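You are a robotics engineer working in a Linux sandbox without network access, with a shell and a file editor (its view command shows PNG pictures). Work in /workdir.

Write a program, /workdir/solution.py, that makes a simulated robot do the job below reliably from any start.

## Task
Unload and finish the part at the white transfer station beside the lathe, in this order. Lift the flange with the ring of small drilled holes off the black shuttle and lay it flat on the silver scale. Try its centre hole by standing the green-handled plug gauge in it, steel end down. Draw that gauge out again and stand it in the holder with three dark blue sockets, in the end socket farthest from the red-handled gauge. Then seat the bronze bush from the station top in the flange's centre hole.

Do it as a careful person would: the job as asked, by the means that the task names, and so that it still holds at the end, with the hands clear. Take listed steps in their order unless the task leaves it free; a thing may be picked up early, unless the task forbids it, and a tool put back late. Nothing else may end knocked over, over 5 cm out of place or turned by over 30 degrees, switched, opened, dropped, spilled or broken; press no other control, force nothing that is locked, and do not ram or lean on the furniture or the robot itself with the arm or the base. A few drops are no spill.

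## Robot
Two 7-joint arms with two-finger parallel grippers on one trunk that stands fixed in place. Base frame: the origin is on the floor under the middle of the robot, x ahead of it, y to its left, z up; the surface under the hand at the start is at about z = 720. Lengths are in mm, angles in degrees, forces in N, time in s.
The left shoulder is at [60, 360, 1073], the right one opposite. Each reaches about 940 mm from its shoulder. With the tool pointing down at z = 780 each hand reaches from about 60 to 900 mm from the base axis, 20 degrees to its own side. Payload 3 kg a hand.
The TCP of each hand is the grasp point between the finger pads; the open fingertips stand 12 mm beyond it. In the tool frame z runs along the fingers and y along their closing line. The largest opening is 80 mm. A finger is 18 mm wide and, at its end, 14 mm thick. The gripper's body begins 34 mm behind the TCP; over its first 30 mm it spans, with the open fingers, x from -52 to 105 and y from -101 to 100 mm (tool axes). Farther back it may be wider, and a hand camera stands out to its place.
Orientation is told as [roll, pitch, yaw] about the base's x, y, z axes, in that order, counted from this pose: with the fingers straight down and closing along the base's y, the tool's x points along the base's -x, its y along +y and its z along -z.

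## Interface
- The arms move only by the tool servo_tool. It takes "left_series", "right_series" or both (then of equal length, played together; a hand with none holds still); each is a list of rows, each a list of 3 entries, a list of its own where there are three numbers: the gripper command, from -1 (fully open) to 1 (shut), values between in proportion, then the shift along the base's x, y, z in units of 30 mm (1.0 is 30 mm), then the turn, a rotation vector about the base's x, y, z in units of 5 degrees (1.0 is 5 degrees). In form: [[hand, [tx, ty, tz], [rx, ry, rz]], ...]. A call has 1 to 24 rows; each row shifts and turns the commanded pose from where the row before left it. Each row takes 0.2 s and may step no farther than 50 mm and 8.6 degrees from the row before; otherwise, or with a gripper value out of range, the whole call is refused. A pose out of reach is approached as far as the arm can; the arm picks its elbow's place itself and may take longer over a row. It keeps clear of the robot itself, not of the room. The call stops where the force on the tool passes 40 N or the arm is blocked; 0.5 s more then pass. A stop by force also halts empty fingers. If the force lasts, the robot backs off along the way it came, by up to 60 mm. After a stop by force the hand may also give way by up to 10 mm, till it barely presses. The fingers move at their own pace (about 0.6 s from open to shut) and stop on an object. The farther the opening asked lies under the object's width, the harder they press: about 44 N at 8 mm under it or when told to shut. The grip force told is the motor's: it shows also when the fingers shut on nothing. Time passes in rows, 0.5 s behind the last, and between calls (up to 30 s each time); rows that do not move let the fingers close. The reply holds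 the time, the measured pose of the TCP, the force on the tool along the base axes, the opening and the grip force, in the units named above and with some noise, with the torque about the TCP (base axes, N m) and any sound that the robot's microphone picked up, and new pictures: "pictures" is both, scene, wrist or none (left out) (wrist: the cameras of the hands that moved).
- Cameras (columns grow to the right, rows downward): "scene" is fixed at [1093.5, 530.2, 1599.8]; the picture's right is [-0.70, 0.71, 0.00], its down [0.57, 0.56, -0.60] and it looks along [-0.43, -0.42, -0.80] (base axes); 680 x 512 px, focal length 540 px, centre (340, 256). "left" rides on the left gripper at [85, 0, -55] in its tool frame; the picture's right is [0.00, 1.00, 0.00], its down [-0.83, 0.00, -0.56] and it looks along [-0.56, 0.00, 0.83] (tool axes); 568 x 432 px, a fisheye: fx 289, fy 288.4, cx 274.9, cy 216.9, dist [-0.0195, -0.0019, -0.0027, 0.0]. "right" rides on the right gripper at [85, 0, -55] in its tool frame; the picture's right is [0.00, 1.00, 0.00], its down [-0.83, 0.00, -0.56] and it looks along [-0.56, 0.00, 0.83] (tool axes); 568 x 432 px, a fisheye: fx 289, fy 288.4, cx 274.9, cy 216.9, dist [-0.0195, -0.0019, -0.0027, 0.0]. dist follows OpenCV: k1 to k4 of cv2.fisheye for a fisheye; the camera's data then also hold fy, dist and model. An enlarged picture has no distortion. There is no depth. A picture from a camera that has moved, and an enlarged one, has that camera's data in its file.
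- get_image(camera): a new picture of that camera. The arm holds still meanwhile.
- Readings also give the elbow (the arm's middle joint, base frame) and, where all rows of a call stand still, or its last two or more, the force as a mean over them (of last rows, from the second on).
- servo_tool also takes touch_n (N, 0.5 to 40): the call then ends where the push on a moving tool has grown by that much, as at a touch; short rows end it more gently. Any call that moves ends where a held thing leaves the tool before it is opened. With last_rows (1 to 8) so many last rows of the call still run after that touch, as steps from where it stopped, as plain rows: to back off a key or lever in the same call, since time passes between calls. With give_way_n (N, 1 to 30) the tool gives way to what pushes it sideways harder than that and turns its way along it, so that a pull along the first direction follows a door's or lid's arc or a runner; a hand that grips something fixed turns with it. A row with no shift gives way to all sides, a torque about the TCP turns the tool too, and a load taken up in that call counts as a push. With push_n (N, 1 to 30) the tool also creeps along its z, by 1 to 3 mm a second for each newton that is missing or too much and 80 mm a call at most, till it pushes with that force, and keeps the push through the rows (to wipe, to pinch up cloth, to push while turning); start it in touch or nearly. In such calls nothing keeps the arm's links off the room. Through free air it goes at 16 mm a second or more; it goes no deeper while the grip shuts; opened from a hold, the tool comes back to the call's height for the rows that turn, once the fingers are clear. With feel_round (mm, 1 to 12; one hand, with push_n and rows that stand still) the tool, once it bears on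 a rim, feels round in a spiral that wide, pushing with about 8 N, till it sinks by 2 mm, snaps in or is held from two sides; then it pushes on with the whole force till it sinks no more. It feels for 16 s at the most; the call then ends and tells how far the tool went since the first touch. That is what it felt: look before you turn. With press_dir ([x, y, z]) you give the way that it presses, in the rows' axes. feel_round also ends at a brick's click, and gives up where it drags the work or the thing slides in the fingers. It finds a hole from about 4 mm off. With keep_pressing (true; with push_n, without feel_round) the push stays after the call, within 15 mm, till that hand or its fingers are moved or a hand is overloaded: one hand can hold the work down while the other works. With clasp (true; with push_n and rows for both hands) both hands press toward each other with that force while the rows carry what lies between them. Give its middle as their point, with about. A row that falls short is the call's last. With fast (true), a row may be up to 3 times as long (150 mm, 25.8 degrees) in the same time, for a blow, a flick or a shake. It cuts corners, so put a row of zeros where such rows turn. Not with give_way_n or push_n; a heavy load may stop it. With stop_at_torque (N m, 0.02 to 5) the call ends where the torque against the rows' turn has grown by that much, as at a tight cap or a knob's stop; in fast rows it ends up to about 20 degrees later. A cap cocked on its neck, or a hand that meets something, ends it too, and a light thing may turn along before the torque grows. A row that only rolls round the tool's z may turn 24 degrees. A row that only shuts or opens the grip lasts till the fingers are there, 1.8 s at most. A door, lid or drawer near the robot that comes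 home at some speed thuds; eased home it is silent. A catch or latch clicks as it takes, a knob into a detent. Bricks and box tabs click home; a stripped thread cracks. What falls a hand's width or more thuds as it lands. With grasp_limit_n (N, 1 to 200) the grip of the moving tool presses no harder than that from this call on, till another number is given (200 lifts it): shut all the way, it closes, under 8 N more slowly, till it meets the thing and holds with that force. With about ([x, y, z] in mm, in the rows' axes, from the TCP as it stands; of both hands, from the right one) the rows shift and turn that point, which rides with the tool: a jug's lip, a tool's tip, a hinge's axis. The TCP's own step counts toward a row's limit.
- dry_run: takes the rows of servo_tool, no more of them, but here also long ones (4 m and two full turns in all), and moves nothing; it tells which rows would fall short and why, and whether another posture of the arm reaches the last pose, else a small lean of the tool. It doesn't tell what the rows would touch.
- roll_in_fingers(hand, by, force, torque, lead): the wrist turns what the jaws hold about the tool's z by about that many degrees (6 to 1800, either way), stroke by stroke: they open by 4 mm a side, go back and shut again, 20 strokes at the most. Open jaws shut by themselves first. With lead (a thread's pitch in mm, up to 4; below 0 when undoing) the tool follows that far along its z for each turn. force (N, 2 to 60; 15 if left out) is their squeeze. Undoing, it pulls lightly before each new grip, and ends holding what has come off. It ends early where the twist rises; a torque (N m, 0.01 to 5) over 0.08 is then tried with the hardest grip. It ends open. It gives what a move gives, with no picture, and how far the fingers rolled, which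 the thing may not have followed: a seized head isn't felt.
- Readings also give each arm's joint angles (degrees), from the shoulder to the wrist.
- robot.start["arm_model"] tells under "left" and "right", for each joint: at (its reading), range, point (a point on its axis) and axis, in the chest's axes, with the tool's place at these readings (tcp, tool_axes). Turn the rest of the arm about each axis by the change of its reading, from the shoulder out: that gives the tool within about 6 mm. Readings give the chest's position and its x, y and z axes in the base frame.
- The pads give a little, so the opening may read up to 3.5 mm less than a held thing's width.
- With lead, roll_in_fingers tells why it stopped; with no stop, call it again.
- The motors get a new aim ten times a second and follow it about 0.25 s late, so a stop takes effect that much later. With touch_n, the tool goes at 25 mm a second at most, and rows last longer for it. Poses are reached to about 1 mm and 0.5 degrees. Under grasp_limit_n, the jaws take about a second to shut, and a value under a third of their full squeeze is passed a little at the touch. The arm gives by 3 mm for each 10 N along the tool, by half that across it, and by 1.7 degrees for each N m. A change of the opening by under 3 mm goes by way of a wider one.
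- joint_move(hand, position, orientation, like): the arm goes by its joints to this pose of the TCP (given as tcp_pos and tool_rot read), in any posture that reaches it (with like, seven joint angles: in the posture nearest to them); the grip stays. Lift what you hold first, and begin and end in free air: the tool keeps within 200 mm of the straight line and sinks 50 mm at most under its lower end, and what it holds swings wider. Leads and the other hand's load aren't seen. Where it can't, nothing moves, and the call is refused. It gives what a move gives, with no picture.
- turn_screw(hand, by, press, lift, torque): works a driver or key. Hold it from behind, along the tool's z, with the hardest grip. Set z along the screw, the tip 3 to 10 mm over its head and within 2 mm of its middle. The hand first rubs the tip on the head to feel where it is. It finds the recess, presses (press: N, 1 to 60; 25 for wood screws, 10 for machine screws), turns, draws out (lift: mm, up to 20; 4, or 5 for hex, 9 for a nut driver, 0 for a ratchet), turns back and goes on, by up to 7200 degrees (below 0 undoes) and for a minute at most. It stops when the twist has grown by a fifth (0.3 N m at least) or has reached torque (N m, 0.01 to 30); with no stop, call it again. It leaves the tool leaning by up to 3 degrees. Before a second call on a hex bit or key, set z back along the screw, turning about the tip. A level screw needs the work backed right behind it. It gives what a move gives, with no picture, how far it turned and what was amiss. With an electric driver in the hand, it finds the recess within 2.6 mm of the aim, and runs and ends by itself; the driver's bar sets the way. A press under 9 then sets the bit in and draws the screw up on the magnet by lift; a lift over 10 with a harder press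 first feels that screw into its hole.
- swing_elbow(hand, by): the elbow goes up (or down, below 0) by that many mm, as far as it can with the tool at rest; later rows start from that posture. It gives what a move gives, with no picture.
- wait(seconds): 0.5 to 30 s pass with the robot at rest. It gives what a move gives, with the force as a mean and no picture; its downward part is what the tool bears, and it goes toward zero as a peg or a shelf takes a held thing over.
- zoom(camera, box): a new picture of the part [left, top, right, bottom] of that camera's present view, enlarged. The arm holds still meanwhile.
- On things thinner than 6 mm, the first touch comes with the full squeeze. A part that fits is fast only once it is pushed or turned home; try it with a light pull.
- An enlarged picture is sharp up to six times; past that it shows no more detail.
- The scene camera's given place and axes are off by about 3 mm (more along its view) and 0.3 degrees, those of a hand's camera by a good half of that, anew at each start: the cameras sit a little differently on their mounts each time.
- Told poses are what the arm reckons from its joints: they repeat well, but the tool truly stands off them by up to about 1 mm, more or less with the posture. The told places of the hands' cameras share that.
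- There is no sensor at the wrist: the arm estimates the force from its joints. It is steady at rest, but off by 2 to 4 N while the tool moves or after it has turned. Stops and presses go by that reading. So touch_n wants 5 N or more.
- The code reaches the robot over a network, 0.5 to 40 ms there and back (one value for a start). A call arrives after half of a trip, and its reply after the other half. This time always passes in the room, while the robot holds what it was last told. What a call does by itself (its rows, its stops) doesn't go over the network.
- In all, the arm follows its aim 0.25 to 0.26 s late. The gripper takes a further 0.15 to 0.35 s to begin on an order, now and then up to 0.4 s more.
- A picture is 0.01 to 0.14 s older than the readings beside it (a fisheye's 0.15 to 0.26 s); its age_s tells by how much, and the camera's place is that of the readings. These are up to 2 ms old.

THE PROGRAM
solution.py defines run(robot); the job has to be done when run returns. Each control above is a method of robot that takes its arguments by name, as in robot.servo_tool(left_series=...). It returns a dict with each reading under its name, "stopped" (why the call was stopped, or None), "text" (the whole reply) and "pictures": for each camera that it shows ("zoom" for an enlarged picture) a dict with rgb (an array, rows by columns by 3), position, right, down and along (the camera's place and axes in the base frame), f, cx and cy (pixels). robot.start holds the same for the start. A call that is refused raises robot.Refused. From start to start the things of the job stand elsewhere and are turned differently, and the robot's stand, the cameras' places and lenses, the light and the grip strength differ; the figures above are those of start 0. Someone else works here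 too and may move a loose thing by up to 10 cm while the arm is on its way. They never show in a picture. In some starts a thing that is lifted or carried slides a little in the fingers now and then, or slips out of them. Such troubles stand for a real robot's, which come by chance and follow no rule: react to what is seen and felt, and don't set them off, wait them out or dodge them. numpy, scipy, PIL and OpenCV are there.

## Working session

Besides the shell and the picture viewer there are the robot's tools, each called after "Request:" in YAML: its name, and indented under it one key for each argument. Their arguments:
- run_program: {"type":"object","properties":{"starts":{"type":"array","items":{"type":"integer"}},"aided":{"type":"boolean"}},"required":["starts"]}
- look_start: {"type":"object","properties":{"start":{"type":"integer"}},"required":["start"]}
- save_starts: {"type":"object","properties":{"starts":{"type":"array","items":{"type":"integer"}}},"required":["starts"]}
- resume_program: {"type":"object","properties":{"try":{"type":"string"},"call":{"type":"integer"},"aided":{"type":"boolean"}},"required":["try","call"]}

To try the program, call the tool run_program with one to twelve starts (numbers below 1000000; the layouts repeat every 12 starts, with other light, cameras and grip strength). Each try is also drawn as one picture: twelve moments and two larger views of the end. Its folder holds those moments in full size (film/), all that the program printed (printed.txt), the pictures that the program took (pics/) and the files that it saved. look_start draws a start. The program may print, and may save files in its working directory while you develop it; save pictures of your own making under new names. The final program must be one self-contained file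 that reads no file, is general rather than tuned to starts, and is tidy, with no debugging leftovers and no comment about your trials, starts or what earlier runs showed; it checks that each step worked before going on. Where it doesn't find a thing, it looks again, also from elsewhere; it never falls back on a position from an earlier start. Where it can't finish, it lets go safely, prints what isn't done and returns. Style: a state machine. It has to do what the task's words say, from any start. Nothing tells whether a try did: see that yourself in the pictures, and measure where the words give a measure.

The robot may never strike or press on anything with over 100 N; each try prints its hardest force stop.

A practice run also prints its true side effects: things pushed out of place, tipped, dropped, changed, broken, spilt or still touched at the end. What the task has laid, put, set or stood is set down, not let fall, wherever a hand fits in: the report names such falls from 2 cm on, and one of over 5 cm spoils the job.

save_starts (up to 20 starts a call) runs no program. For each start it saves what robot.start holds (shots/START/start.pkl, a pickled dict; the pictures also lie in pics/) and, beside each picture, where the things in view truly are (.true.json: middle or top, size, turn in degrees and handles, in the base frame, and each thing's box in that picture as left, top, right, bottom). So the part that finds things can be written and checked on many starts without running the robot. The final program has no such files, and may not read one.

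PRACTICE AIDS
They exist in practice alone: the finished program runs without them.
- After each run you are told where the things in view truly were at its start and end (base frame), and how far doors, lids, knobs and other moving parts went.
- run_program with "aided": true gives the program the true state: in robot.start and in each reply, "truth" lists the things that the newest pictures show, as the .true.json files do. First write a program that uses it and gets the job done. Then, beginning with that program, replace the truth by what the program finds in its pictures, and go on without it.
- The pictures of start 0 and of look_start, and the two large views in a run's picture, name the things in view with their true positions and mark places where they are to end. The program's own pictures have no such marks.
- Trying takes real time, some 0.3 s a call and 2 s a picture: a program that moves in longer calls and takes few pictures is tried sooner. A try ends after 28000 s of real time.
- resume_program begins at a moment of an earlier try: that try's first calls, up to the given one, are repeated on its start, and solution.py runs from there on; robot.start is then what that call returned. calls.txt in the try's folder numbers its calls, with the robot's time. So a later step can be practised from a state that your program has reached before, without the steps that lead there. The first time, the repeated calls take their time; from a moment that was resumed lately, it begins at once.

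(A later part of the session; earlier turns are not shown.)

```bash
cd /workdir; ls; ls dev dev/src runs; wc -l dev/src/*; cat dev/src/10_geometry.py dev/src/20_vision.py
```

```text
__pycache__
dev
pics
runs
shots
solution.py
start0
dev:
a.png
all.py
b.png
base.py
build.sh
calls.py
cmds.py
debug.py
e1.py
geo.py
hist
lib.py
m0.png
m1.png
mkres.py
mont.py
o1.txt
o2.txt
rep.py
resume.py
show.sh
sim.py
src
t1.py
t10.py
t11.py
t12.py
t13.py
t14.py
t15.py
t16.py
t17.py
t2.py
t3.py
t4.py
t5.py
t6.py
t7.py
t8.py
t9.py
tab.py
x1.py
x2.py

dev/src:
10_geometry.py
20_vision.py
30_models.py
40_bench.py
50_planning.py
60_robot.py
70_handling.py
80_job.py

runs:
002_start8
003_start9
004_start0
005_start9
006_start9
007_start9
008_start9
009_start0
009_start1
009_start10
009_start11
009_start2
009_start21
009_start3
009_start4
009_start5
009_start6
009_start7
009_start8
010_start1
011_start1
012_start1
013_start1
  158 dev/src/10_geometry.py
  252 dev/src/20_vision.py
  141 dev/src/30_models.py
  187 dev/src/40_bench.py
  182 dev/src/50_planning.py
  110 dev/src/60_robot.py
   73 dev/src/70_handling.py
  430 dev/src/80_job.py
 1533 total
"""Lay the flange on the scale, try its bore with the green gauge, stow the gauge, seat the bush.

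Lengths are in mm, angles in degrees, forces in N.  A pose is [x, y, z, roll, pitch, yaw]
of a TCP in the base frame; a frame is a 4 x 4 matrix.
"""
import copy
import itertools
from collections import Counter, namedtuple

import cv2
import numpy as np
from scipy.spatial.transform import Rotation

UP = np.array([0.0, 0.0, 1.0])
TOOL_DOWN = np.diag([-1.0, 1.0, -1.0])


# ---------------------------------------------------------------- geometry

def unit(v):
    return v / (np.linalg.norm(v, axis=-1, keepdims=True) + 1e-12)


def dot(a, b):
    return np.sum(a * b, axis=-1)


def wrap(angle, period=360.0):
    return (angle + period / 2) % period - period / 2


def bearing(v):
    return np.degrees(np.arctan2(v[..., 1], v[..., 0]))


def heading(angle):
    a = np.radians(angle)
    return np.stack([np.cos(a), np.sin(a), 0 * a], axis=-1)


def apart(a, b):
    """Distance as seen from above."""
    return np.linalg.norm(np.asarray(a)[..., :2] - np.asarray(b)[..., :2], axis=-1)


def slant(axis):
    return np.degrees(np.arccos(np.clip(axis[..., 2], -1, 1)))


def turn(vector):
    return Rotation.from_rotvec(vector, degrees=True).as_matrix()


def swing(a, b):
    """The smallest rotation that takes direction a to direction b."""
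    return Rotation.align_vectors([b], [a])[0].as_matrix()


def frame(origin, axes=np.eye(3)):
    origin = np.asarray(origin, float)
    f = np.zeros(np.broadcast_shapes(origin.shape[:-1], axes.shape[:-2]) + (4, 4))
    f[..., :3, :3], f[..., :3, 3], f[..., 3, 3] = axes, origin, 1
    return f


def spin(angles):
    return frame(np.zeros(3), turn(np.multiply.outer(angles, UP)))


def origin_of(f):
    return f[..., :3, 3]


def axis_of(f):
    return f[..., :3, 2]


def carry_points(f, points):
    """Points given in a frame (or in each of several), in that frame's parent."""
    return points @ np.swapaxes(f[..., :3, :3], -1, -2) + f[..., None, :3, 3]


def frame_of(pose):
    pose = np.asarray(pose, float)
    axes = Rotation.from_euler("xyz", pose[..., 3:].reshape(-1, 3), degrees=True).as_matrix()
    return frame(pose[..., :3], axes.reshape(pose.shape[:-1] + (3, 3)) @ TOOL_DOWN)


def pose_of(f):
    axes = (f[..., :3, :3] @ TOOL_DOWN).reshape(-1, 3, 3)
    angles = Rotation.from_matrix(axes).as_euler("xyz", degrees=True)
    return np.concatenate([origin_of(f), angles.reshape(f.shape[:-2] + (3,))], axis=-1)


def shifted(pose, step):
    step = np.asarray(step, float)
    return pose + np.concatenate([step, 0 * step], axis=-1)


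def raised(pose, height):
    return shifted(pose, UP * height)


class Solid(namedtuple("Solid", "frame half corner")):
    """A box whose upright edges may be rounded, up to a cylinder."""

    def within(self, parent):
        return Solid(parent @ self.frame, self.half, self.corner)

    def distance(self, points):
        q = np.abs((points - origin_of(self.frame)) @ self.frame[:3, :3]) - self.half
        x, y, z = q[..., 0] + self.corner, q[..., 1] + self.corner, q[..., 2]
        side = np.hypot(x.clip(0), y.clip(0)) + np.maximum(x, y).clip(max=0) - self.corner
        return np.hypot(side.clip(0), z.clip(0)) + np.maximum(side, z).clip(max=0)

    def hides(self, eye, points):
        """Whether the sight lines from the eye to the points pass through the solid."""
        lines = points - eye
        length = np.linalg.norm(lines, axis=-1)
        rays = lines / length[:, None]
        middle = origin_of(self.frame) - eye
        near = np.flatnonzero(middle @ middle - (rays @ middle) ** 2 < self.half @ self.half)
        gone = np.zeros(len(near))
        hidden = np.zeros(len(points), bool)
        for _ in range(24):
            gap = self.distance(eye + gone[:, None] * rays[near])
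            hidden[near[gap < 0]] = True
            gone = gone + gap + 1.0
            going = (gap >= 0) & (gone < length[near])
            near, gone = near[going], gone[going]
            if not len(near):
                break
        return hidden


def box(xs, ys, zs, corner=0.0):
    spans = np.array([xs, ys, zs], float)
    return Solid(frame(spans.mean(axis=1)), np.ptp(spans, axis=1) / 2, corner)


def drum(radius, zs, x=0.0, y=0.0):
    return box((x - radius, x + radius), (y - radius, y + radius), zs, radius)


def rod(a, b, radius):
    half = np.linalg.norm(b - a) / 2 + radius * 0.8
    return drum(radius, (-half, half)).within(frame((a + b) / 2, swing(UP, b - a)))


def balls(radius, xs, ys, zs):
    """A lattice of spheres, each [x, y, z, radius]."""
    return np.array(list(itertools.product(xs, ys, zs, [radius])), float)


def placed(solids, parent):
    return [solid.within(parent) for solid in solids]


# ---------------------------------------------------------------- pictures

def colour_cast(picture):
    """The tint of a camera and its light, taking most of the workshop to be grey."""
    colours = picture["rgb"].reshape(-1, 3).astype(float)
    colours = colours[(colours.min(axis=1) > 15) & (colours.max(axis=1) < 245)]
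    return np.median(colours / colours.mean(axis=1, keepdims=True), axis=0)


class View:
    """A picture with its camera, and the solids that stand in its way."""

    def __init__(self, picture, eye, cast=1.0, blockers=()):
        self.rgb = (picture["rgb"] / cast).astype(np.float32)
        self.eye = np.asarray(eye, float)
        self.axes = np.array([picture["right"], picture["down"], picture["along"]], float)
        self.focal = np.array([picture["f"], picture.get("fy", picture["f"])])
        self.centre = np.array([picture["cx"], picture["cy"]]) - 0.5
        fisheye = picture.get("model") == "fisheye"
        self.lens = np.r_[np.asarray(picture["dist"])[::-1], 1.0] if fisheye else None
        self.size = np.array(self.rgb.shape[1::-1])
        self.blockers = list(blockers)
        self.smooth = cv2.GaussianBlur(self.rgb, (0, 0), 0.8)
        self.hsv = cv2.cvtColor(self.smooth / 255, cv2.COLOR_RGB2HSV)

    def toward(self, point, radius, solids):
        """This view with just those blockers and solids that may hide something near a point."""
        line = np.linspace(self.eye, point, 60)
        view = copy.copy(self)
        view.blockers = [solid for solid in [*self.blockers, *solids]
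                         if np.any(solid.distance(line) < np.linspace(12, radius + 12, 60))]
        return view

    def pixels(self, points):
        local = (points - self.eye) @ self.axes.T
        across, depth = local[..., :2], local[..., 2:]
        if self.lens is None:
            return self.centre + self.focal * across / np.maximum(depth, 1.0)
        off = np.linalg.norm(across, axis=-1, keepdims=True) + 1e-9
        angle = np.minimum(np.arctan2(off, depth), 1.6)
        return self.centre + self.focal * across / off * angle * np.polyval(self.lens, angle ** 2)

    def rays(self, pixels):
        across = (pixels - self.centre) / self.focal
        off = np.linalg.norm(across, axis=-1, keepdims=True) + 1e-9
        angle = np.arctan(off)
        if self.lens is not None:
            for _ in range(8):
                angle = off / np.polyval(self.lens, angle ** 2)
        return np.concatenate([across / off * np.sin(angle), np.cos(angle)], axis=-1) @ self.axes

    def at_height(self, pixels, z):
        rays = self.rays(pixels)
        return self.eye + rays * (z - self.eye[2]) / np.minimum(rays[..., 2:], -1e-3)

    def grain(self, point):
        """Millimetres to a pixel at that point."""
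        return np.linalg.norm(point - self.eye, axis=-1) / self.focal[0]

    def frames(self, points):
        pixels = self.pixels(points)
        inside = np.all((pixels > 2) & (pixels < self.size - 3), axis=-1)
        if self.lens is not None:
            inside &= np.linalg.norm((pixels - self.centre) / self.focal, axis=-1) < 1.0
        return inside

    def sees(self, points, solids=()):
        seen = self.frames(points)
        for solid in [*self.blockers, *solids]:
            seen[seen] = ~solid.hides(self.eye, points[seen])
        return seen

    def sample(self, pixels, image=None):
        image = self.smooth if image is None else image
        return cv2.remap(image, pixels.astype(np.float32), None, cv2.INTER_LINEAR,
                         borderMode=cv2.BORDER_REPLICATE)

    def painted(self, paint):
        """A mask of the pixels that have this paint."""
        hue, saturation, value = np.moveaxis(self.hsv, -1, 0)
        return ((np.abs(wrap(hue - paint.hue)) < paint.spread) & (saturation > paint.saturation)
                & (saturation * value > 0.015)).astype(np.uint8)


Paint = namedtuple("Paint", "hue spread saturation")


# An outline is an array of edge points, each [x, y, z, tangent x, y, z, shade].  With shade 1
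# the side to the left of the tangent is the brighter one, with -1 the darker, with 0 either.

def ring(radius, z, shade=0, count=48, x=0.0, y=0.0):
    angles = np.arange(count) * 360.0 / count
    return np.c_[radius * heading(angles) + [x, y, z], heading(angles + 90), np.full(count, shade)]


def edge(a, b, shade=0, count=10):
    a, b = np.asarray(a, float), np.asarray(b, float)
    points = a + (np.arange(count)[:, None] + 0.5) / count * (b - a)
    return np.c_[points, np.tile(unit(b - a), (count, 1)), np.full(count, shade)]


def polygon(corners, shade=0, count=10):
    return np.vstack([edge(a, b, shade, count) for a, b in zip(corners, np.roll(corners, -1, 0))])


def facing(outline, eye):
    """Which points of an anticlockwise level outline have their outer wall toward the eye."""
    return dot(np.cross(outline[:, 3:6], UP), eye - outline[:, :3]) > 0


def flanks(radius, zs, eye, count=8):
    """The two silhouette lines of a cylinder about z."""
    spread = np.degrees(np.arccos(min(1.0, radius / (np.hypot(*eye[:2]) + 1e-9))))
    feet = radius * heading(bearing(eye) + np.array([-spread, spread]))
    return np.vstack([edge(p + UP * zs[0], p + UP * zs[1], 0, count) for p in feet])


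Match = namedtuple("Match", "view points normals pixels misses weights")
Fit = namedtuple("Fit", "frame score")
NO_FIT = Fit(np.eye(4), 0.0)


def best_fit(fits):
    return max(fits, key=lambda fit: fit.score, default=NO_FIT)


def match_edges(view, shape, place, reach):
    """Find, within reach, the picture's edge for each visible outline point of a shape."""
    eye = (view.eye - origin_of(place)) @ place[:3, :3]
    outline = shape.outline(eye)
    points = carry_points(place, outline[:, :3])
    seen = view.sees(points, placed(shape.core, place))
    if seen.sum() < 6:
        return None
    outline, points = outline[seen], points[seen]
    pixels = view.pixels(points)
    tangents = unit(view.pixels(points + 0.1 * outline[:, 3:6] @ place[:3, :3].T) - pixels)
    normals = tangents[:, ::-1] * [1, -1]
    span = float(np.clip(reach / np.median(view.grain(points)), 2.0, 40.0))
    steps = np.arange(-np.ceil(span) - 1.5, np.ceil(span) + 1.6, 0.5)
    line = pixels[:, None] + steps[:, None] * normals[:, None]
    profile = sum(view.sample(line + k * tangents[:, None]) for k in (-1.5, 0, 1.5)) / 3
    change = (profile[:, 4:] - profile[:, :-4]) @ shape.channels
    steps = steps[2:-2]
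    shade = outline[:, 6:]
    strength = np.where(shade == 0, np.linalg.norm(change, axis=-1), shade * change[..., 0])
    before, middle, after = strength[:, :-2], strength[:, 1:-1], strength[:, 2:]
    peaks = (middle >= before) & (middle > after) & (middle > 1.5)
    merit = peaks * np.sqrt(middle.clip(0)) * np.exp(-0.7 * (steps[1:-1] / span) ** 2)
    best = np.arange(len(points)), merit.argmax(axis=1)
    bend = np.minimum(before[best] - 2 * middle[best] + after[best], -1e-6)
    misses = steps[1:-1][best[1]] + np.clip(0.25 * (before[best] - after[best]) / bend, -0.5, 0.5)
    found = pixels + misses[:, None] * normals
    ends = view.sample(found[:, None] + np.array([[-2.0], [2.0]]) * tangents[:, None]) @ shape.channels
    askew = np.linalg.norm(ends[:, 1] - ends[:, 0], axis=-1) / 2 / middle[best].clip(1e-3)
    weights = peaks[best] * np.clip(middle[best] / 5.0, 0, 1) * np.clip(2.2 - 2 * askew, 0, 1)
    return Match(view, outline[:, :3], normals, found, misses, weights)


def nudged(place, change):
    return place @ frame(change[:3], turn(change[3:]))


def fit_shape(views, shape, guess, freedom, reach):
    """Lay a shape's outline on the edges in the views.

    freedom tells how far the shape may be off the guess, along and about its own axes.
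    The score is the share of the visible outline that lies on an edge.
    """
    freedom = np.asarray(freedom, float)
    free = np.flatnonzero(freedom)
    change = np.zeros(6)

    def misses_at(trial):
        place = nudged(guess, trial)
        return np.concatenate([dot(m.view.pixels(carry_points(place, m.points)) - m.pixels, m.normals)
                               for m in matches])

    for share in (1.0, 0.7, 0.45, 0.25, 0.12, 0.0):
        matches = [match_edges(view, shape, nudged(guess, change), max(reach * share, 0.8))
                   for view in views]
        matches = [m for m in matches if m]
        if not matches:
            return Fit(guess, 0.0)
        weights = np.concatenate([m.weights for m in matches])
        misses = misses_at(change)
        slopes = np.stack([(misses_at(change + 0.01 * np.eye(6)[k]) - misses) / 0.01 for k in free], 1)
        for _ in range(4):
            spread = max(0.5, 1.2 * np.median(np.abs(misses[weights >= np.median(weights)])))
            trust = weights / (1 + (misses / spread) ** 2) ** 2 / spread ** 2
            prior = freedom[free] ** -2.0
            step = -np.linalg.solve(slopes.T @ (slopes * trust[:, None]) + np.diag(prior),
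                                    slopes.T @ (trust * misses) + prior * change[free])
            change[free] += step
            misses = misses + slopes @ step
    place = nudged(guess, change)
    slack = np.concatenate([np.full(len(m.points), max(1.1, shape.slack / m.view.grain(origin_of(place))))
                            for m in matches])
    return Fit(place, float(np.mean(weights * (np.abs(misses) < slack))))


def edge_maps(image, valid, count=24):
    """How clearly the image brightens in each of count directions, then the same for either sense."""
    slope = np.dstack([cv2.Sobel(image, -1, 1, 0), cv2.Sobel(image, -1, 0, 1)])
    strength = np.linalg.norm(slope, axis=-1)
    clarity = valid * strength / (strength + 3 * np.median(strength[valid]) + 1.0)
    agreement = unit(slope) @ heading(np.arange(count) * 360.0 / count)[:, :2].T.astype(np.float32)
    maps = cv2.dilate(clarity[..., None] * (10 * agreement - 9).clip(0), np.ones((3, 3)))
    maps = np.moveaxis(maps, -1, 0)
    return np.ascontiguousarray([maps, np.maximum(maps, np.roll(maps, count // 2, axis=0))])


def sweep(view, shape, plane, xs, ys, yaws, cell, count):
    """The likeliest places for a shape that stands level within a rectangle of a plane."""
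    outline = shape.outline(UP * 1e4)
    top = np.median(outline[:, 2])
    outline = outline[np.abs(outline[:, 2] - top) < 2 * cell]
    rim = int(np.hypot(outline[:, 0], outline[:, 1]).max() / cell) + 2
    along, across = (np.arange(low - rim * cell, high + rim * cell, cell) for low, high in (xs, ys))
    grid = np.stack(np.broadcast_arrays(along, across[:, None], top), axis=-1)
    points = carry_points(plane, grid.reshape(-1, 3))
    valid = view.frames(points).reshape(grid.shape[:2])
    if not valid.any():
        return []
    image = view.sample(view.pixels(points.reshape(grid.shape))) @ shape.channels[:, 0].astype(np.float32)
    maps = edge_maps(cv2.GaussianBlur(image, (0, 0), 0.7), valid)
    grid = grid[rim:-rim, rim:-rim] * [1, 1, 0]
    windows = np.lib.stride_tricks.sliding_window_view(maps, grid.shape[:2], axis=(2, 3))
    either = (outline[:, 6] == 0).astype(int)
    brighter = bearing(outline[:, 3:6]) + np.where(outline[:, 6] < 0, -90, 90)
    votes = []
    for yaw in yaws:
        cells = np.rint(carry_points(spin(yaw), outline[:, :3]) / cell).astype(int) + rim
        ways = np.rint((brighter + yaw) / 360 * maps.shape[1]).astype(int) % maps.shape[1]
        votes.append(sum(windows[index] for index in zip(either, ways, cells[:, 1], cells[:, 0])))
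    best, best_yaw = np.max(votes, axis=0), np.argmax(votes, axis=0)
    places = []
    while len(places) < count and best.max() > 0.15 * len(outline):
        peak = np.unravel_index(best.argmax(), best.shape)
        places.append(plane @ frame(grid[peak]) @ spin(yaws[best_yaw[peak]]))
        best[apart(grid, grid[peak]) < 5 * cell] = 0
    return places


def blobs(view, paint):
    """The pixels of each patch of this paint, the largest first."""
    mask = cv2.morphologyEx(view.painted(paint), cv2.MORPH_OPEN, np.ones((3, 3)))
    _, labels, stats, _ = cv2.connectedComponentsWithStats(mask)
    areas = stats[1:, cv2.CC_STAT_AREA]
    return [np.argwhere(labels == k + 1)[:, ::-1] for k in np.argsort(-areas)[:25] if areas[k] > 25]
```

```bash
cd /workdir; cat dev/src/30_models.py dev/src/40_bench.py
```

```text
# ---------------------------------------------------------------- the station and its things

# A thing's own frame has its origin in the middle of its foot, and z up.  The station's frame
# lies on its top under the middle of the shuttle, with x along the rails, away from the holder.
STATION_TOP, STATION_X, STATION_Y = 720.0, (-542.0, 223.0), (-372.0, 190.0)
SHUTTLE_PIN = 62.0
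FLANGE_RADIUS, RECESS_RADIUS, HUB_RADIUS, MOUTH_RADIUS = 90.0, 55.0, 32.0, 15.8
FLANGE_TOP, BORE_MOUTH, HUB_TOP = 32.0, 26.0, 24.0
GAUGE_TOP, HANDLE_TOP, HANDLE_RADIUS = 115.0, 113.0, 9.0
PLUG_TOP, PLUG_LEAD, PLUG_RADIUS = 34.0, 0.5, 14.7
BUSH_TOP, COLLAR_EDGE, COLLAR_SEAT, SLEEVE_LEAD = 28.0, 27.0, 25.0, 0.5
COLLAR_RADIUS, SLEEVE_RADIUS, LINING_RADIUS = 18.0, 14.7, 10.4
SCALE_HALF, SCALE_TOP, TARE_KEY = (85.0, 110.0), 18.0, (56.0, -86.0)
SOCKET_PITCH, SOCKET_TOP, SOCKET_FLOOR, SOCKET_OUTER, SOCKET_INNER = 58.0, 33.0, 8.0, 27.5, 16.25

# The top is left a little low, so that fingertips may come close to it.
STATION_SOLIDS = [
    box(STATION_X, STATION_Y, (-700, -9)),
    box((-438, 138), (-90, 150), (-9, 0)),          # base plate
    box((-430, 118), (-68, -52), (0, 22)),          # rails
    box((-430, 118), (22, 38), (0, 22)),
    box((-61, 61), (-78, 80), (0, 40)),             # shuttle, its disc and its pin
    drum(42, (0, 44), y=-15),
    drum(14, (0, SHUTTLE_PIN), y=-15),
    box((-410, 88), (80, 128), (0, 62)),            # drive cylinder, carriage, cable chain, hose
    box((-30, 30), (55, 128), (0, 68)),
    box((-260, 90), (148, 182), (0, 22)),
    box((-405, -255), (128, 215), (20, 50), 30),
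    box((-336, -298), (-282, -247), (0, 198)),      # post, with its bar and orange plate
    box((-495, -336), (-255, -246), (166, 190)),
    box((-507, -437), (-247, -242), (32, 188)),
    box((128, 170), (-335, -278), (0, 95)),         # valve block on its post, and slanted cylinder
    box((106, 195), (-335, -230), (95, 222)),
    box((135, 185), (-230, -150), (70, 185)),
    box((135, 185), (-150, -72), (50, 125)),
    box((135, 185), (-112, -72), (0, 50)),
]

# A shape gives its outline for an eye, the solids that hide parts of that outline, the colour
# channels that show it best, and how far (mm) a true edge may lie off the outline.
Shape = namedtuple("Shape", "outline core channels slack")

GREY = np.array([[0.33], [0.33], [0.33]])
GREEN = np.array([[-0.9, 0.2], [1.2, 0.2], [-0.3, 0.2]])
RED = np.array([[0.9, 0.2], [-0.45, 0.2], [-0.45, 0.2]])
BRONZE = np.array([[0.6, 0.15], [0.4, 0.15], [-1.0, 0.15]])
BLUE = np.array([[-0.7, 0.33], [0.0, 0.33], [1.2, 0.33]])


def rectangle(xs, ys, z, shade=0, count=20):
    return polygon([(xs[i], ys[j], z) for i, j in ((0, 0), (1, 0), (1, 1), (0, 1))], shade, count)


def near_arc(radius, z, eye):
    outline = ring(radius, z)
    return outline[facing(outline, eye)]


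def station_outline(eye):
    return np.vstack([
        rectangle(STATION_X, STATION_Y, 0),
        edge((-438, 150, 6), (-438, -90, 6), -1, 24), edge((-438, -90, 6), (-90, -90, 6), -1, 30),
        *(edge((-425, y, 24), (-110, y, 24), shade, 14)
          for y, shade in ((-68, 1), (-52, -1), (22, 1), (38, -1))),
        *(edge((x, -244, 40), (x, -244, 180), 0, 12) for x in (-508, -436))])


def flange_outline(eye):
    return np.vstack([ring(FLANGE_RADIUS, FLANGE_TOP - 0.5), near_arc(FLANGE_RADIUS, HUB_TOP, eye),
                      ring(RECESS_RADIUS, FLANGE_TOP, -1, 72), ring(MOUTH_RADIUS, BORE_MOUTH, 0, 24)])


def gauge_outline(eye):
    corners = HANDLE_RADIUS * heading(60.0 * np.arange(6))
    lit = facing(polygon(corners, count=1), eye)
    lines = [edge(corners[k] + UP * PLUG_TOP, corners[k] + UP * HANDLE_TOP, -1 if lit[k] else 1, 20)
             for k in range(6) if lit[k] != lit[k - 1]]
    cap = polygon(corners + UP * HANDLE_TOP, count=5)
    return np.vstack([*lines, cap[facing(cap, eye) != (eye[2] > GAUGE_TOP)],
                      ring(PLUG_RADIUS, PLUG_TOP, 0, 36), near_arc(PLUG_RADIUS, PLUG_LEAD, eye),
                      flanks(PLUG_RADIUS, (PLUG_LEAD, PLUG_TOP), eye, 5)])


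def bush_outline(eye):
    if eye[2] > BUSH_TOP / 2:
        rings = [ring(COLLAR_RADIUS, COLLAR_EDGE), ring(LINING_RADIUS, BUSH_TOP, 0, 36),
                 near_arc(SLEEVE_RADIUS, SLEEVE_LEAD, eye)]
    else:
        rings = [ring(COLLAR_RADIUS, COLLAR_SEAT), ring(LINING_RADIUS, 0.0, 0, 36),
                 ring(SLEEVE_RADIUS, SLEEVE_LEAD)]
    return np.vstack([*rings, flanks(SLEEVE_RADIUS, (SLEEVE_LEAD, COLLAR_SEAT), eye)])


def scale_outline(eye):
    sides = rectangle(*np.outer(SCALE_HALF, (-1, 1)), SCALE_TOP, count=24)
    return np.vstack([sides[np.any(np.abs(sides[:, :2]) < np.subtract(SCALE_HALF, 14.0), axis=1)],
                      rectangle((-30, 30), (-97, -73), SCALE_TOP, count=6), ring(9, SCALE_TOP, -1, 28, *TARE_KEY)])


def holder_outline(eye):
    return np.vstack([ring(radius, SOCKET_TOP, shade, 32, x) for x in SOCKET_PITCH * np.arange(-1, 2)
                      for radius, shade in ((SOCKET_OUTER, 0), (SOCKET_INNER, -1))])


def finger_outline(eye):
    return np.vstack([line for side in (-1, 1) for line in (
        edge((9, side * 48.8, -5), (9, side * 48.8, 9), -side, 14),
        edge((-8, side * 47.3, -6.2), (8, side * 47.3, -6.2), -side, 10),
        edge((9, side * 44, 9.8), (9, side * 52, 9.8), 0, 8))])


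STATION = Shape(station_outline, [], GREY, 2.5)
OPEN_FINGERS = Shape(finger_outline, [], GREY, 0.3)

# A model has a shape, the solids that it fills, and maybe a paint that shows at its spots.
Model = namedtuple("Model", "shape solids paint spots", defaults=(None, None))


def gauge_model(channels, paint):
    core = [drum(7.2, (PLUG_TOP, HANDLE_TOP - 1)), drum(PLUG_RADIUS - 1, (2, PLUG_TOP - 1))]
    solids = [drum(HANDLE_RADIUS, (0, GAUGE_TOP)), drum(PLUG_RADIUS, (0, PLUG_TOP))]
    return Model(Shape(gauge_outline, core, channels, 0.7), solids, paint, edge(UP * 45, UP * 105)[:, :3])


FLANGE, SCALE, HOLDER, RED_GAUGE, GAUGE, BUSH = "flange", "scale", "holder", "red gauge", "green gauge", "bush"
MODELS = {
    FLANGE: Model(Shape(flange_outline, [], GREY, 0.8),
                  [drum(FLANGE_RADIUS, (HUB_TOP - 2, BORE_MOUTH)), drum(HUB_RADIUS, (0, HUB_TOP))]),
    SCALE: Model(Shape(scale_outline, [], np.c_[GREY, GREEN[:, 0]], 1.8),
                 [box(*np.outer(SCALE_HALF, (-1, 1)), (0, SCALE_TOP), 15)]),
    RED_GAUGE: gauge_model(RED, Paint(0, 13, 0.35)),
    GAUGE: gauge_model(GREEN, Paint(138, 28, 0.3)),
    HOLDER: Model(Shape(holder_outline, [], BLUE, 0.8),
                  [box((-86, 86), (-28, 28), (0, SOCKET_TOP), 28), box((-90, 90), (-35, 35), (0, SOCKET_FLOOR))],
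                  Paint(220, 30, 0.12),
                  np.vstack([ring(22, SOCKET_TOP, 0, 12, x) for x in SOCKET_PITCH * np.arange(-1, 2)])[:, :3]),
    BUSH: Model(Shape(bush_outline, [drum(17.3, (25.5, 26.5)), drum(14.0, (1.5, 27))], BRONZE, 0.5),
                [drum(COLLAR_RADIUS, (0, BUSH_TOP))], Paint(36, 12, 0.25), ring(14, BUSH_TOP - 1, 0, 16)[:, :3]),
}


# ---------------------------------------------------------------- finding things

STANDING, LOOSE = (8, 8, 0, 0, 0, 8), (8, 8, 8, 8, 8, 8)
KEEP_SCORE, FIND_SCORE, SURE_SCORE = 0.42, 0.58, 0.72


def outline_points(name, place):
    return carry_points(place, MODELS[name].shape.outline(np.array([1e3, 0, 1e3]))[:, :3])


def bounds(name, place):
    """The middle and radius of a sphere round a thing's outline."""
    points = outline_points(name, place)
    middle = (points.min(axis=0) + points.max(axis=0)) / 2
    return middle, np.linalg.norm(points - middle, axis=1).max()


def lying(middle, yaw, height):
    """The frame of a thing on its side, given the point of its axis at that height over its foot."""
    return frame(middle) @ spin(yaw) @ frame(np.zeros(3), turn([0, 90, 0])) @ frame(-UP * height)


def leaning(places):
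    """Each level place of the flange, and the same with its rim dipped to four sides."""
    return [place @ frame(UP * FLANGE_TOP, turn(lean)) @ frame(-UP * FLANGE_TOP)
            for place in places for lean in [np.zeros(3), *(13 * heading(np.arange(0, 360, 90)))]]


class Bench:
    """What is known of the station and of the things on it."""

    def __init__(self):
        self.station = None
        self.places = {}
        self.grains = {}
        self.missing = set(MODELS)

    def solids(self, *without):
        fixed = [] if self.station is None else placed(STATION_SOLIDS, self.station)
        return fixed + [solid for name, place in self.places.items() if name not in without
                        for solid in placed(MODELS[name].solids, place)]

    def note(self, name, place, grain=np.inf):
        self.places[name], self.grains[name] = place, grain
        self.missing.discard(name)

    def forget(self, name):
        self.places.pop(name, None)
        self.missing.add(name)

    def over_station(self, point):
        x, y, _ = (point - origin_of(self.station)) @ self.station[:3, :3]
        return STATION_X[0] - 15 < x < STATION_X[1] + 15 and STATION_Y[0] - 15 < y < STATION_Y[1] + 25

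    def find_station(self, views):
        """Look for the flange, and round it for the station's edges."""
        shape = MODELS[FLANGE].shape
        level = frame(UP * (STATION_TOP + SHUTTLE_PIN))
        for view in views:
            for guess in leaning(sweep(view, shape, level, (0, 1150), (-1100, 1100), [0], 6.0, 5)):
                flange = fit_shape([view], shape, guess, (12, 12, 0, 12, 12, 0), 18)
                if flange.score < FIND_SCORE:
                    continue
                plane = frame([*origin_of(flange.frame)[:2], STATION_TOP])
                for place in sweep(view, STATION, plane, (-40, 40), (-40, 40), np.arange(0, 360, 1.5), 5.0, 2):
                    fit = fit_shape(views, STATION, place, STANDING, 14)
                    if fit.score > KEEP_SCORE:
                        self.station = fit.frame
                        return True
        return False

    def fit_station(self, views, freedom):
        things = self.solids()[len(STATION_SOLIDS):]
        views = [view.toward(origin_of(self.station), 2000, things) for view in views]
        return fit_shape(views, STATION, self.station, freedom, 12)

    def measure(self, views, name, guess, freedom, reach):
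        """Fit a thing near a guess; the score counts its paint too."""
        model = MODELS[name]
        views = [view.toward(*bounds(name, guess), self.solids(name)[2:]) for view in views]
        fit = fit_shape(views, model.shape, guess, freedom, reach)
        if model.paint is None:
            return fit
        view = views[0]
        spots = carry_points(fit.frame, model.spots)
        columns, rows = np.rint(view.pixels(spots[view.sees(spots)])).astype(int).T
        share = view.painted(model.paint)[rows, columns].sum() / max(len(rows), 1)
        return fit._replace(score=fit.score * min(1.0, share / 0.8))

    def exposure(self, view, name, place):
        """The share of a thing that the view would show."""
        view = view.toward(*bounds(name, place), self.solids(name)[2:])
        return view.sees(outline_points(name, place)).mean()

    def patches(self, view, name, height, longest):
        """Patches of a thing's paint over the station, as points at that height above it."""
        patches = [view.at_height(blob, STATION_TOP + height) for blob in blobs(view, MODELS[name].paint)]
        return [points for points in patches if self.over_station(points.mean(axis=0))
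                and 12 < np.ptp(points, axis=0).max() < longest][:3]

    def upright_guesses(self, view, name):
        def swept(height, yaws, cell, count):
            plane = self.station @ frame(UP * height)
            return sweep(view, MODELS[name].shape, plane, STATION_X, STATION_Y, yaws, cell, count)

        if name == FLANGE:
            return leaning(swept(SHUTTLE_PIN, [0], 6.0, 2) + swept(SCALE_TOP, [0], 6.0, 2))
        if name == SCALE:
            return swept(0, np.arange(0, 360, 4), 3.5, 30)
        if name == HOLDER:
            return swept(0, np.arange(0, 180, 6), 3.0, 5)
        if name == BUSH:
            return swept(0, [0], 2.0, 3)
        foot = SOCKET_FLOOR if name == RED_GAUGE else 0.0
        guesses = []
        for height, sense in ((GAUGE_TOP, 1), (PLUG_TOP, -1)):
            for blob in blobs(view, MODELS[name].paint)[:8]:
                points = view.at_height(blob, STATION_TOP + foot + height)
                away = sense * apart(points, view.eye)
                end = points[away > away.max() - 2 * HANDLE_RADIUS].mean(axis=0)
                guesses.append(frame(end - UP * height))
        return guesses

    def fallen_guesses(self, view, name):
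        guesses = []
        for height in PLUG_RADIUS + np.array([0.0, 20.0, 44.0]):
            for points in self.patches(view, name, height, 125 if name == GAUGE else 65):
                middle = points.mean(axis=0)
                if name == GAUGE:
                    yaw = bearing(np.linalg.eigh(np.cov(points.T))[1][:, -1])
                    guesses += [lying(middle, yaw + flip, (PLUG_TOP + GAUGE_TOP) / 2) for flip in (0, 180)]
                else:
                    guesses += [lying(middle, yaw, BUSH_TOP / 2) for yaw in range(0, 360, 30)]
                    guesses += [frame(middle, turn([flip, 0, 0])) @ frame(-UP * BUSH_TOP / 2) for flip in (0, 180)]
        return guesses

    def plausible(self, view, name, place):
        """Whether a thing could be there: over the station, inside nothing else, and in sight."""
        points = outline_points(name, place)
        return (self.over_station(points.mean(axis=0))
                and all(np.mean(solid.distance(points) < -2) < 0.06 for solid in self.solids(*MODELS))
                and self.exposure(view, name, place) > 0.5)

    def best_of(self, view, name, guesses, freedom):
        guesses = itertools.islice((guess for guess in guesses if self.plausible(view, name, guess)),
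                                   4 if name == SCALE else None)
        fits = [self.measure([view], name, guess, freedom, 18 if name == FLANGE else 7) for guess in guesses]
        fits = [self.measure([view], name, fit.frame, freedom, 4) for fit in fits if fit.score > FIND_SCORE / 2]
        fits = [fit for fit in fits if fit.score > FIND_SCORE and self.plausible(view, name, fit.frame)]
        return best_fit(fits)

    def discover(self, view, name):
        """Look for a thing anywhere on the station."""
        fits = [self.best_of(view, name, self.upright_guesses(view, name), LOOSE if name == FLANGE else STANDING)]
        if name in (GAUGE, BUSH) and fits[0].score < SURE_SCORE:
            fits.append(self.best_of(view, name, self.fallen_guesses(view, name), LOOSE))
        return best_fit(fits)

    def track(self, views, name, place, freedom=None, reach=8):
        """Fit a thing where it should be; a hexagonal handle is tried at several turns."""
        if freedom is None:
            freedom = LOOSE if name == FLANGE or slant(axis_of(place)) > 5 else STANDING
        turns = (0, 20, -20) if name == GAUGE else (0,)
        fit = best_fit(self.measure(views, name, place @ spin(angle), freedom, reach) for angle in turns)
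        return best_fit([fit, self.measure(views, name, fit.frame, freedom, 2),
                         self.measure(views, name, place, freedom, 2)])

    def review(self, view, names):
        """Bring the things' places up to date with a view."""
        for name in names:
            fit = NO_FIT
            if name in self.places and self.exposure(view, name, self.places[name]) > 0.6:
                fit = self.track([view], name, self.places[name])
            elif name not in self.missing:
                continue
            if fit.score < SURE_SCORE:
                found = self.discover(view, name)
                fit = found if found.score > fit.score + 0.15 else fit
            grain = view.grain(origin_of(fit.frame))
            if fit.score > (FIND_SCORE if name in self.missing else KEEP_SCORE):
                if (name in self.missing or grain < self.grains[name]
                        or apart(origin_of(fit.frame), origin_of(self.places[name])) > 3 + 4 * grain):
                    self.note(name, fit.frame, grain)
            elif grain < 1.5:
                self.missing.add(name)
```

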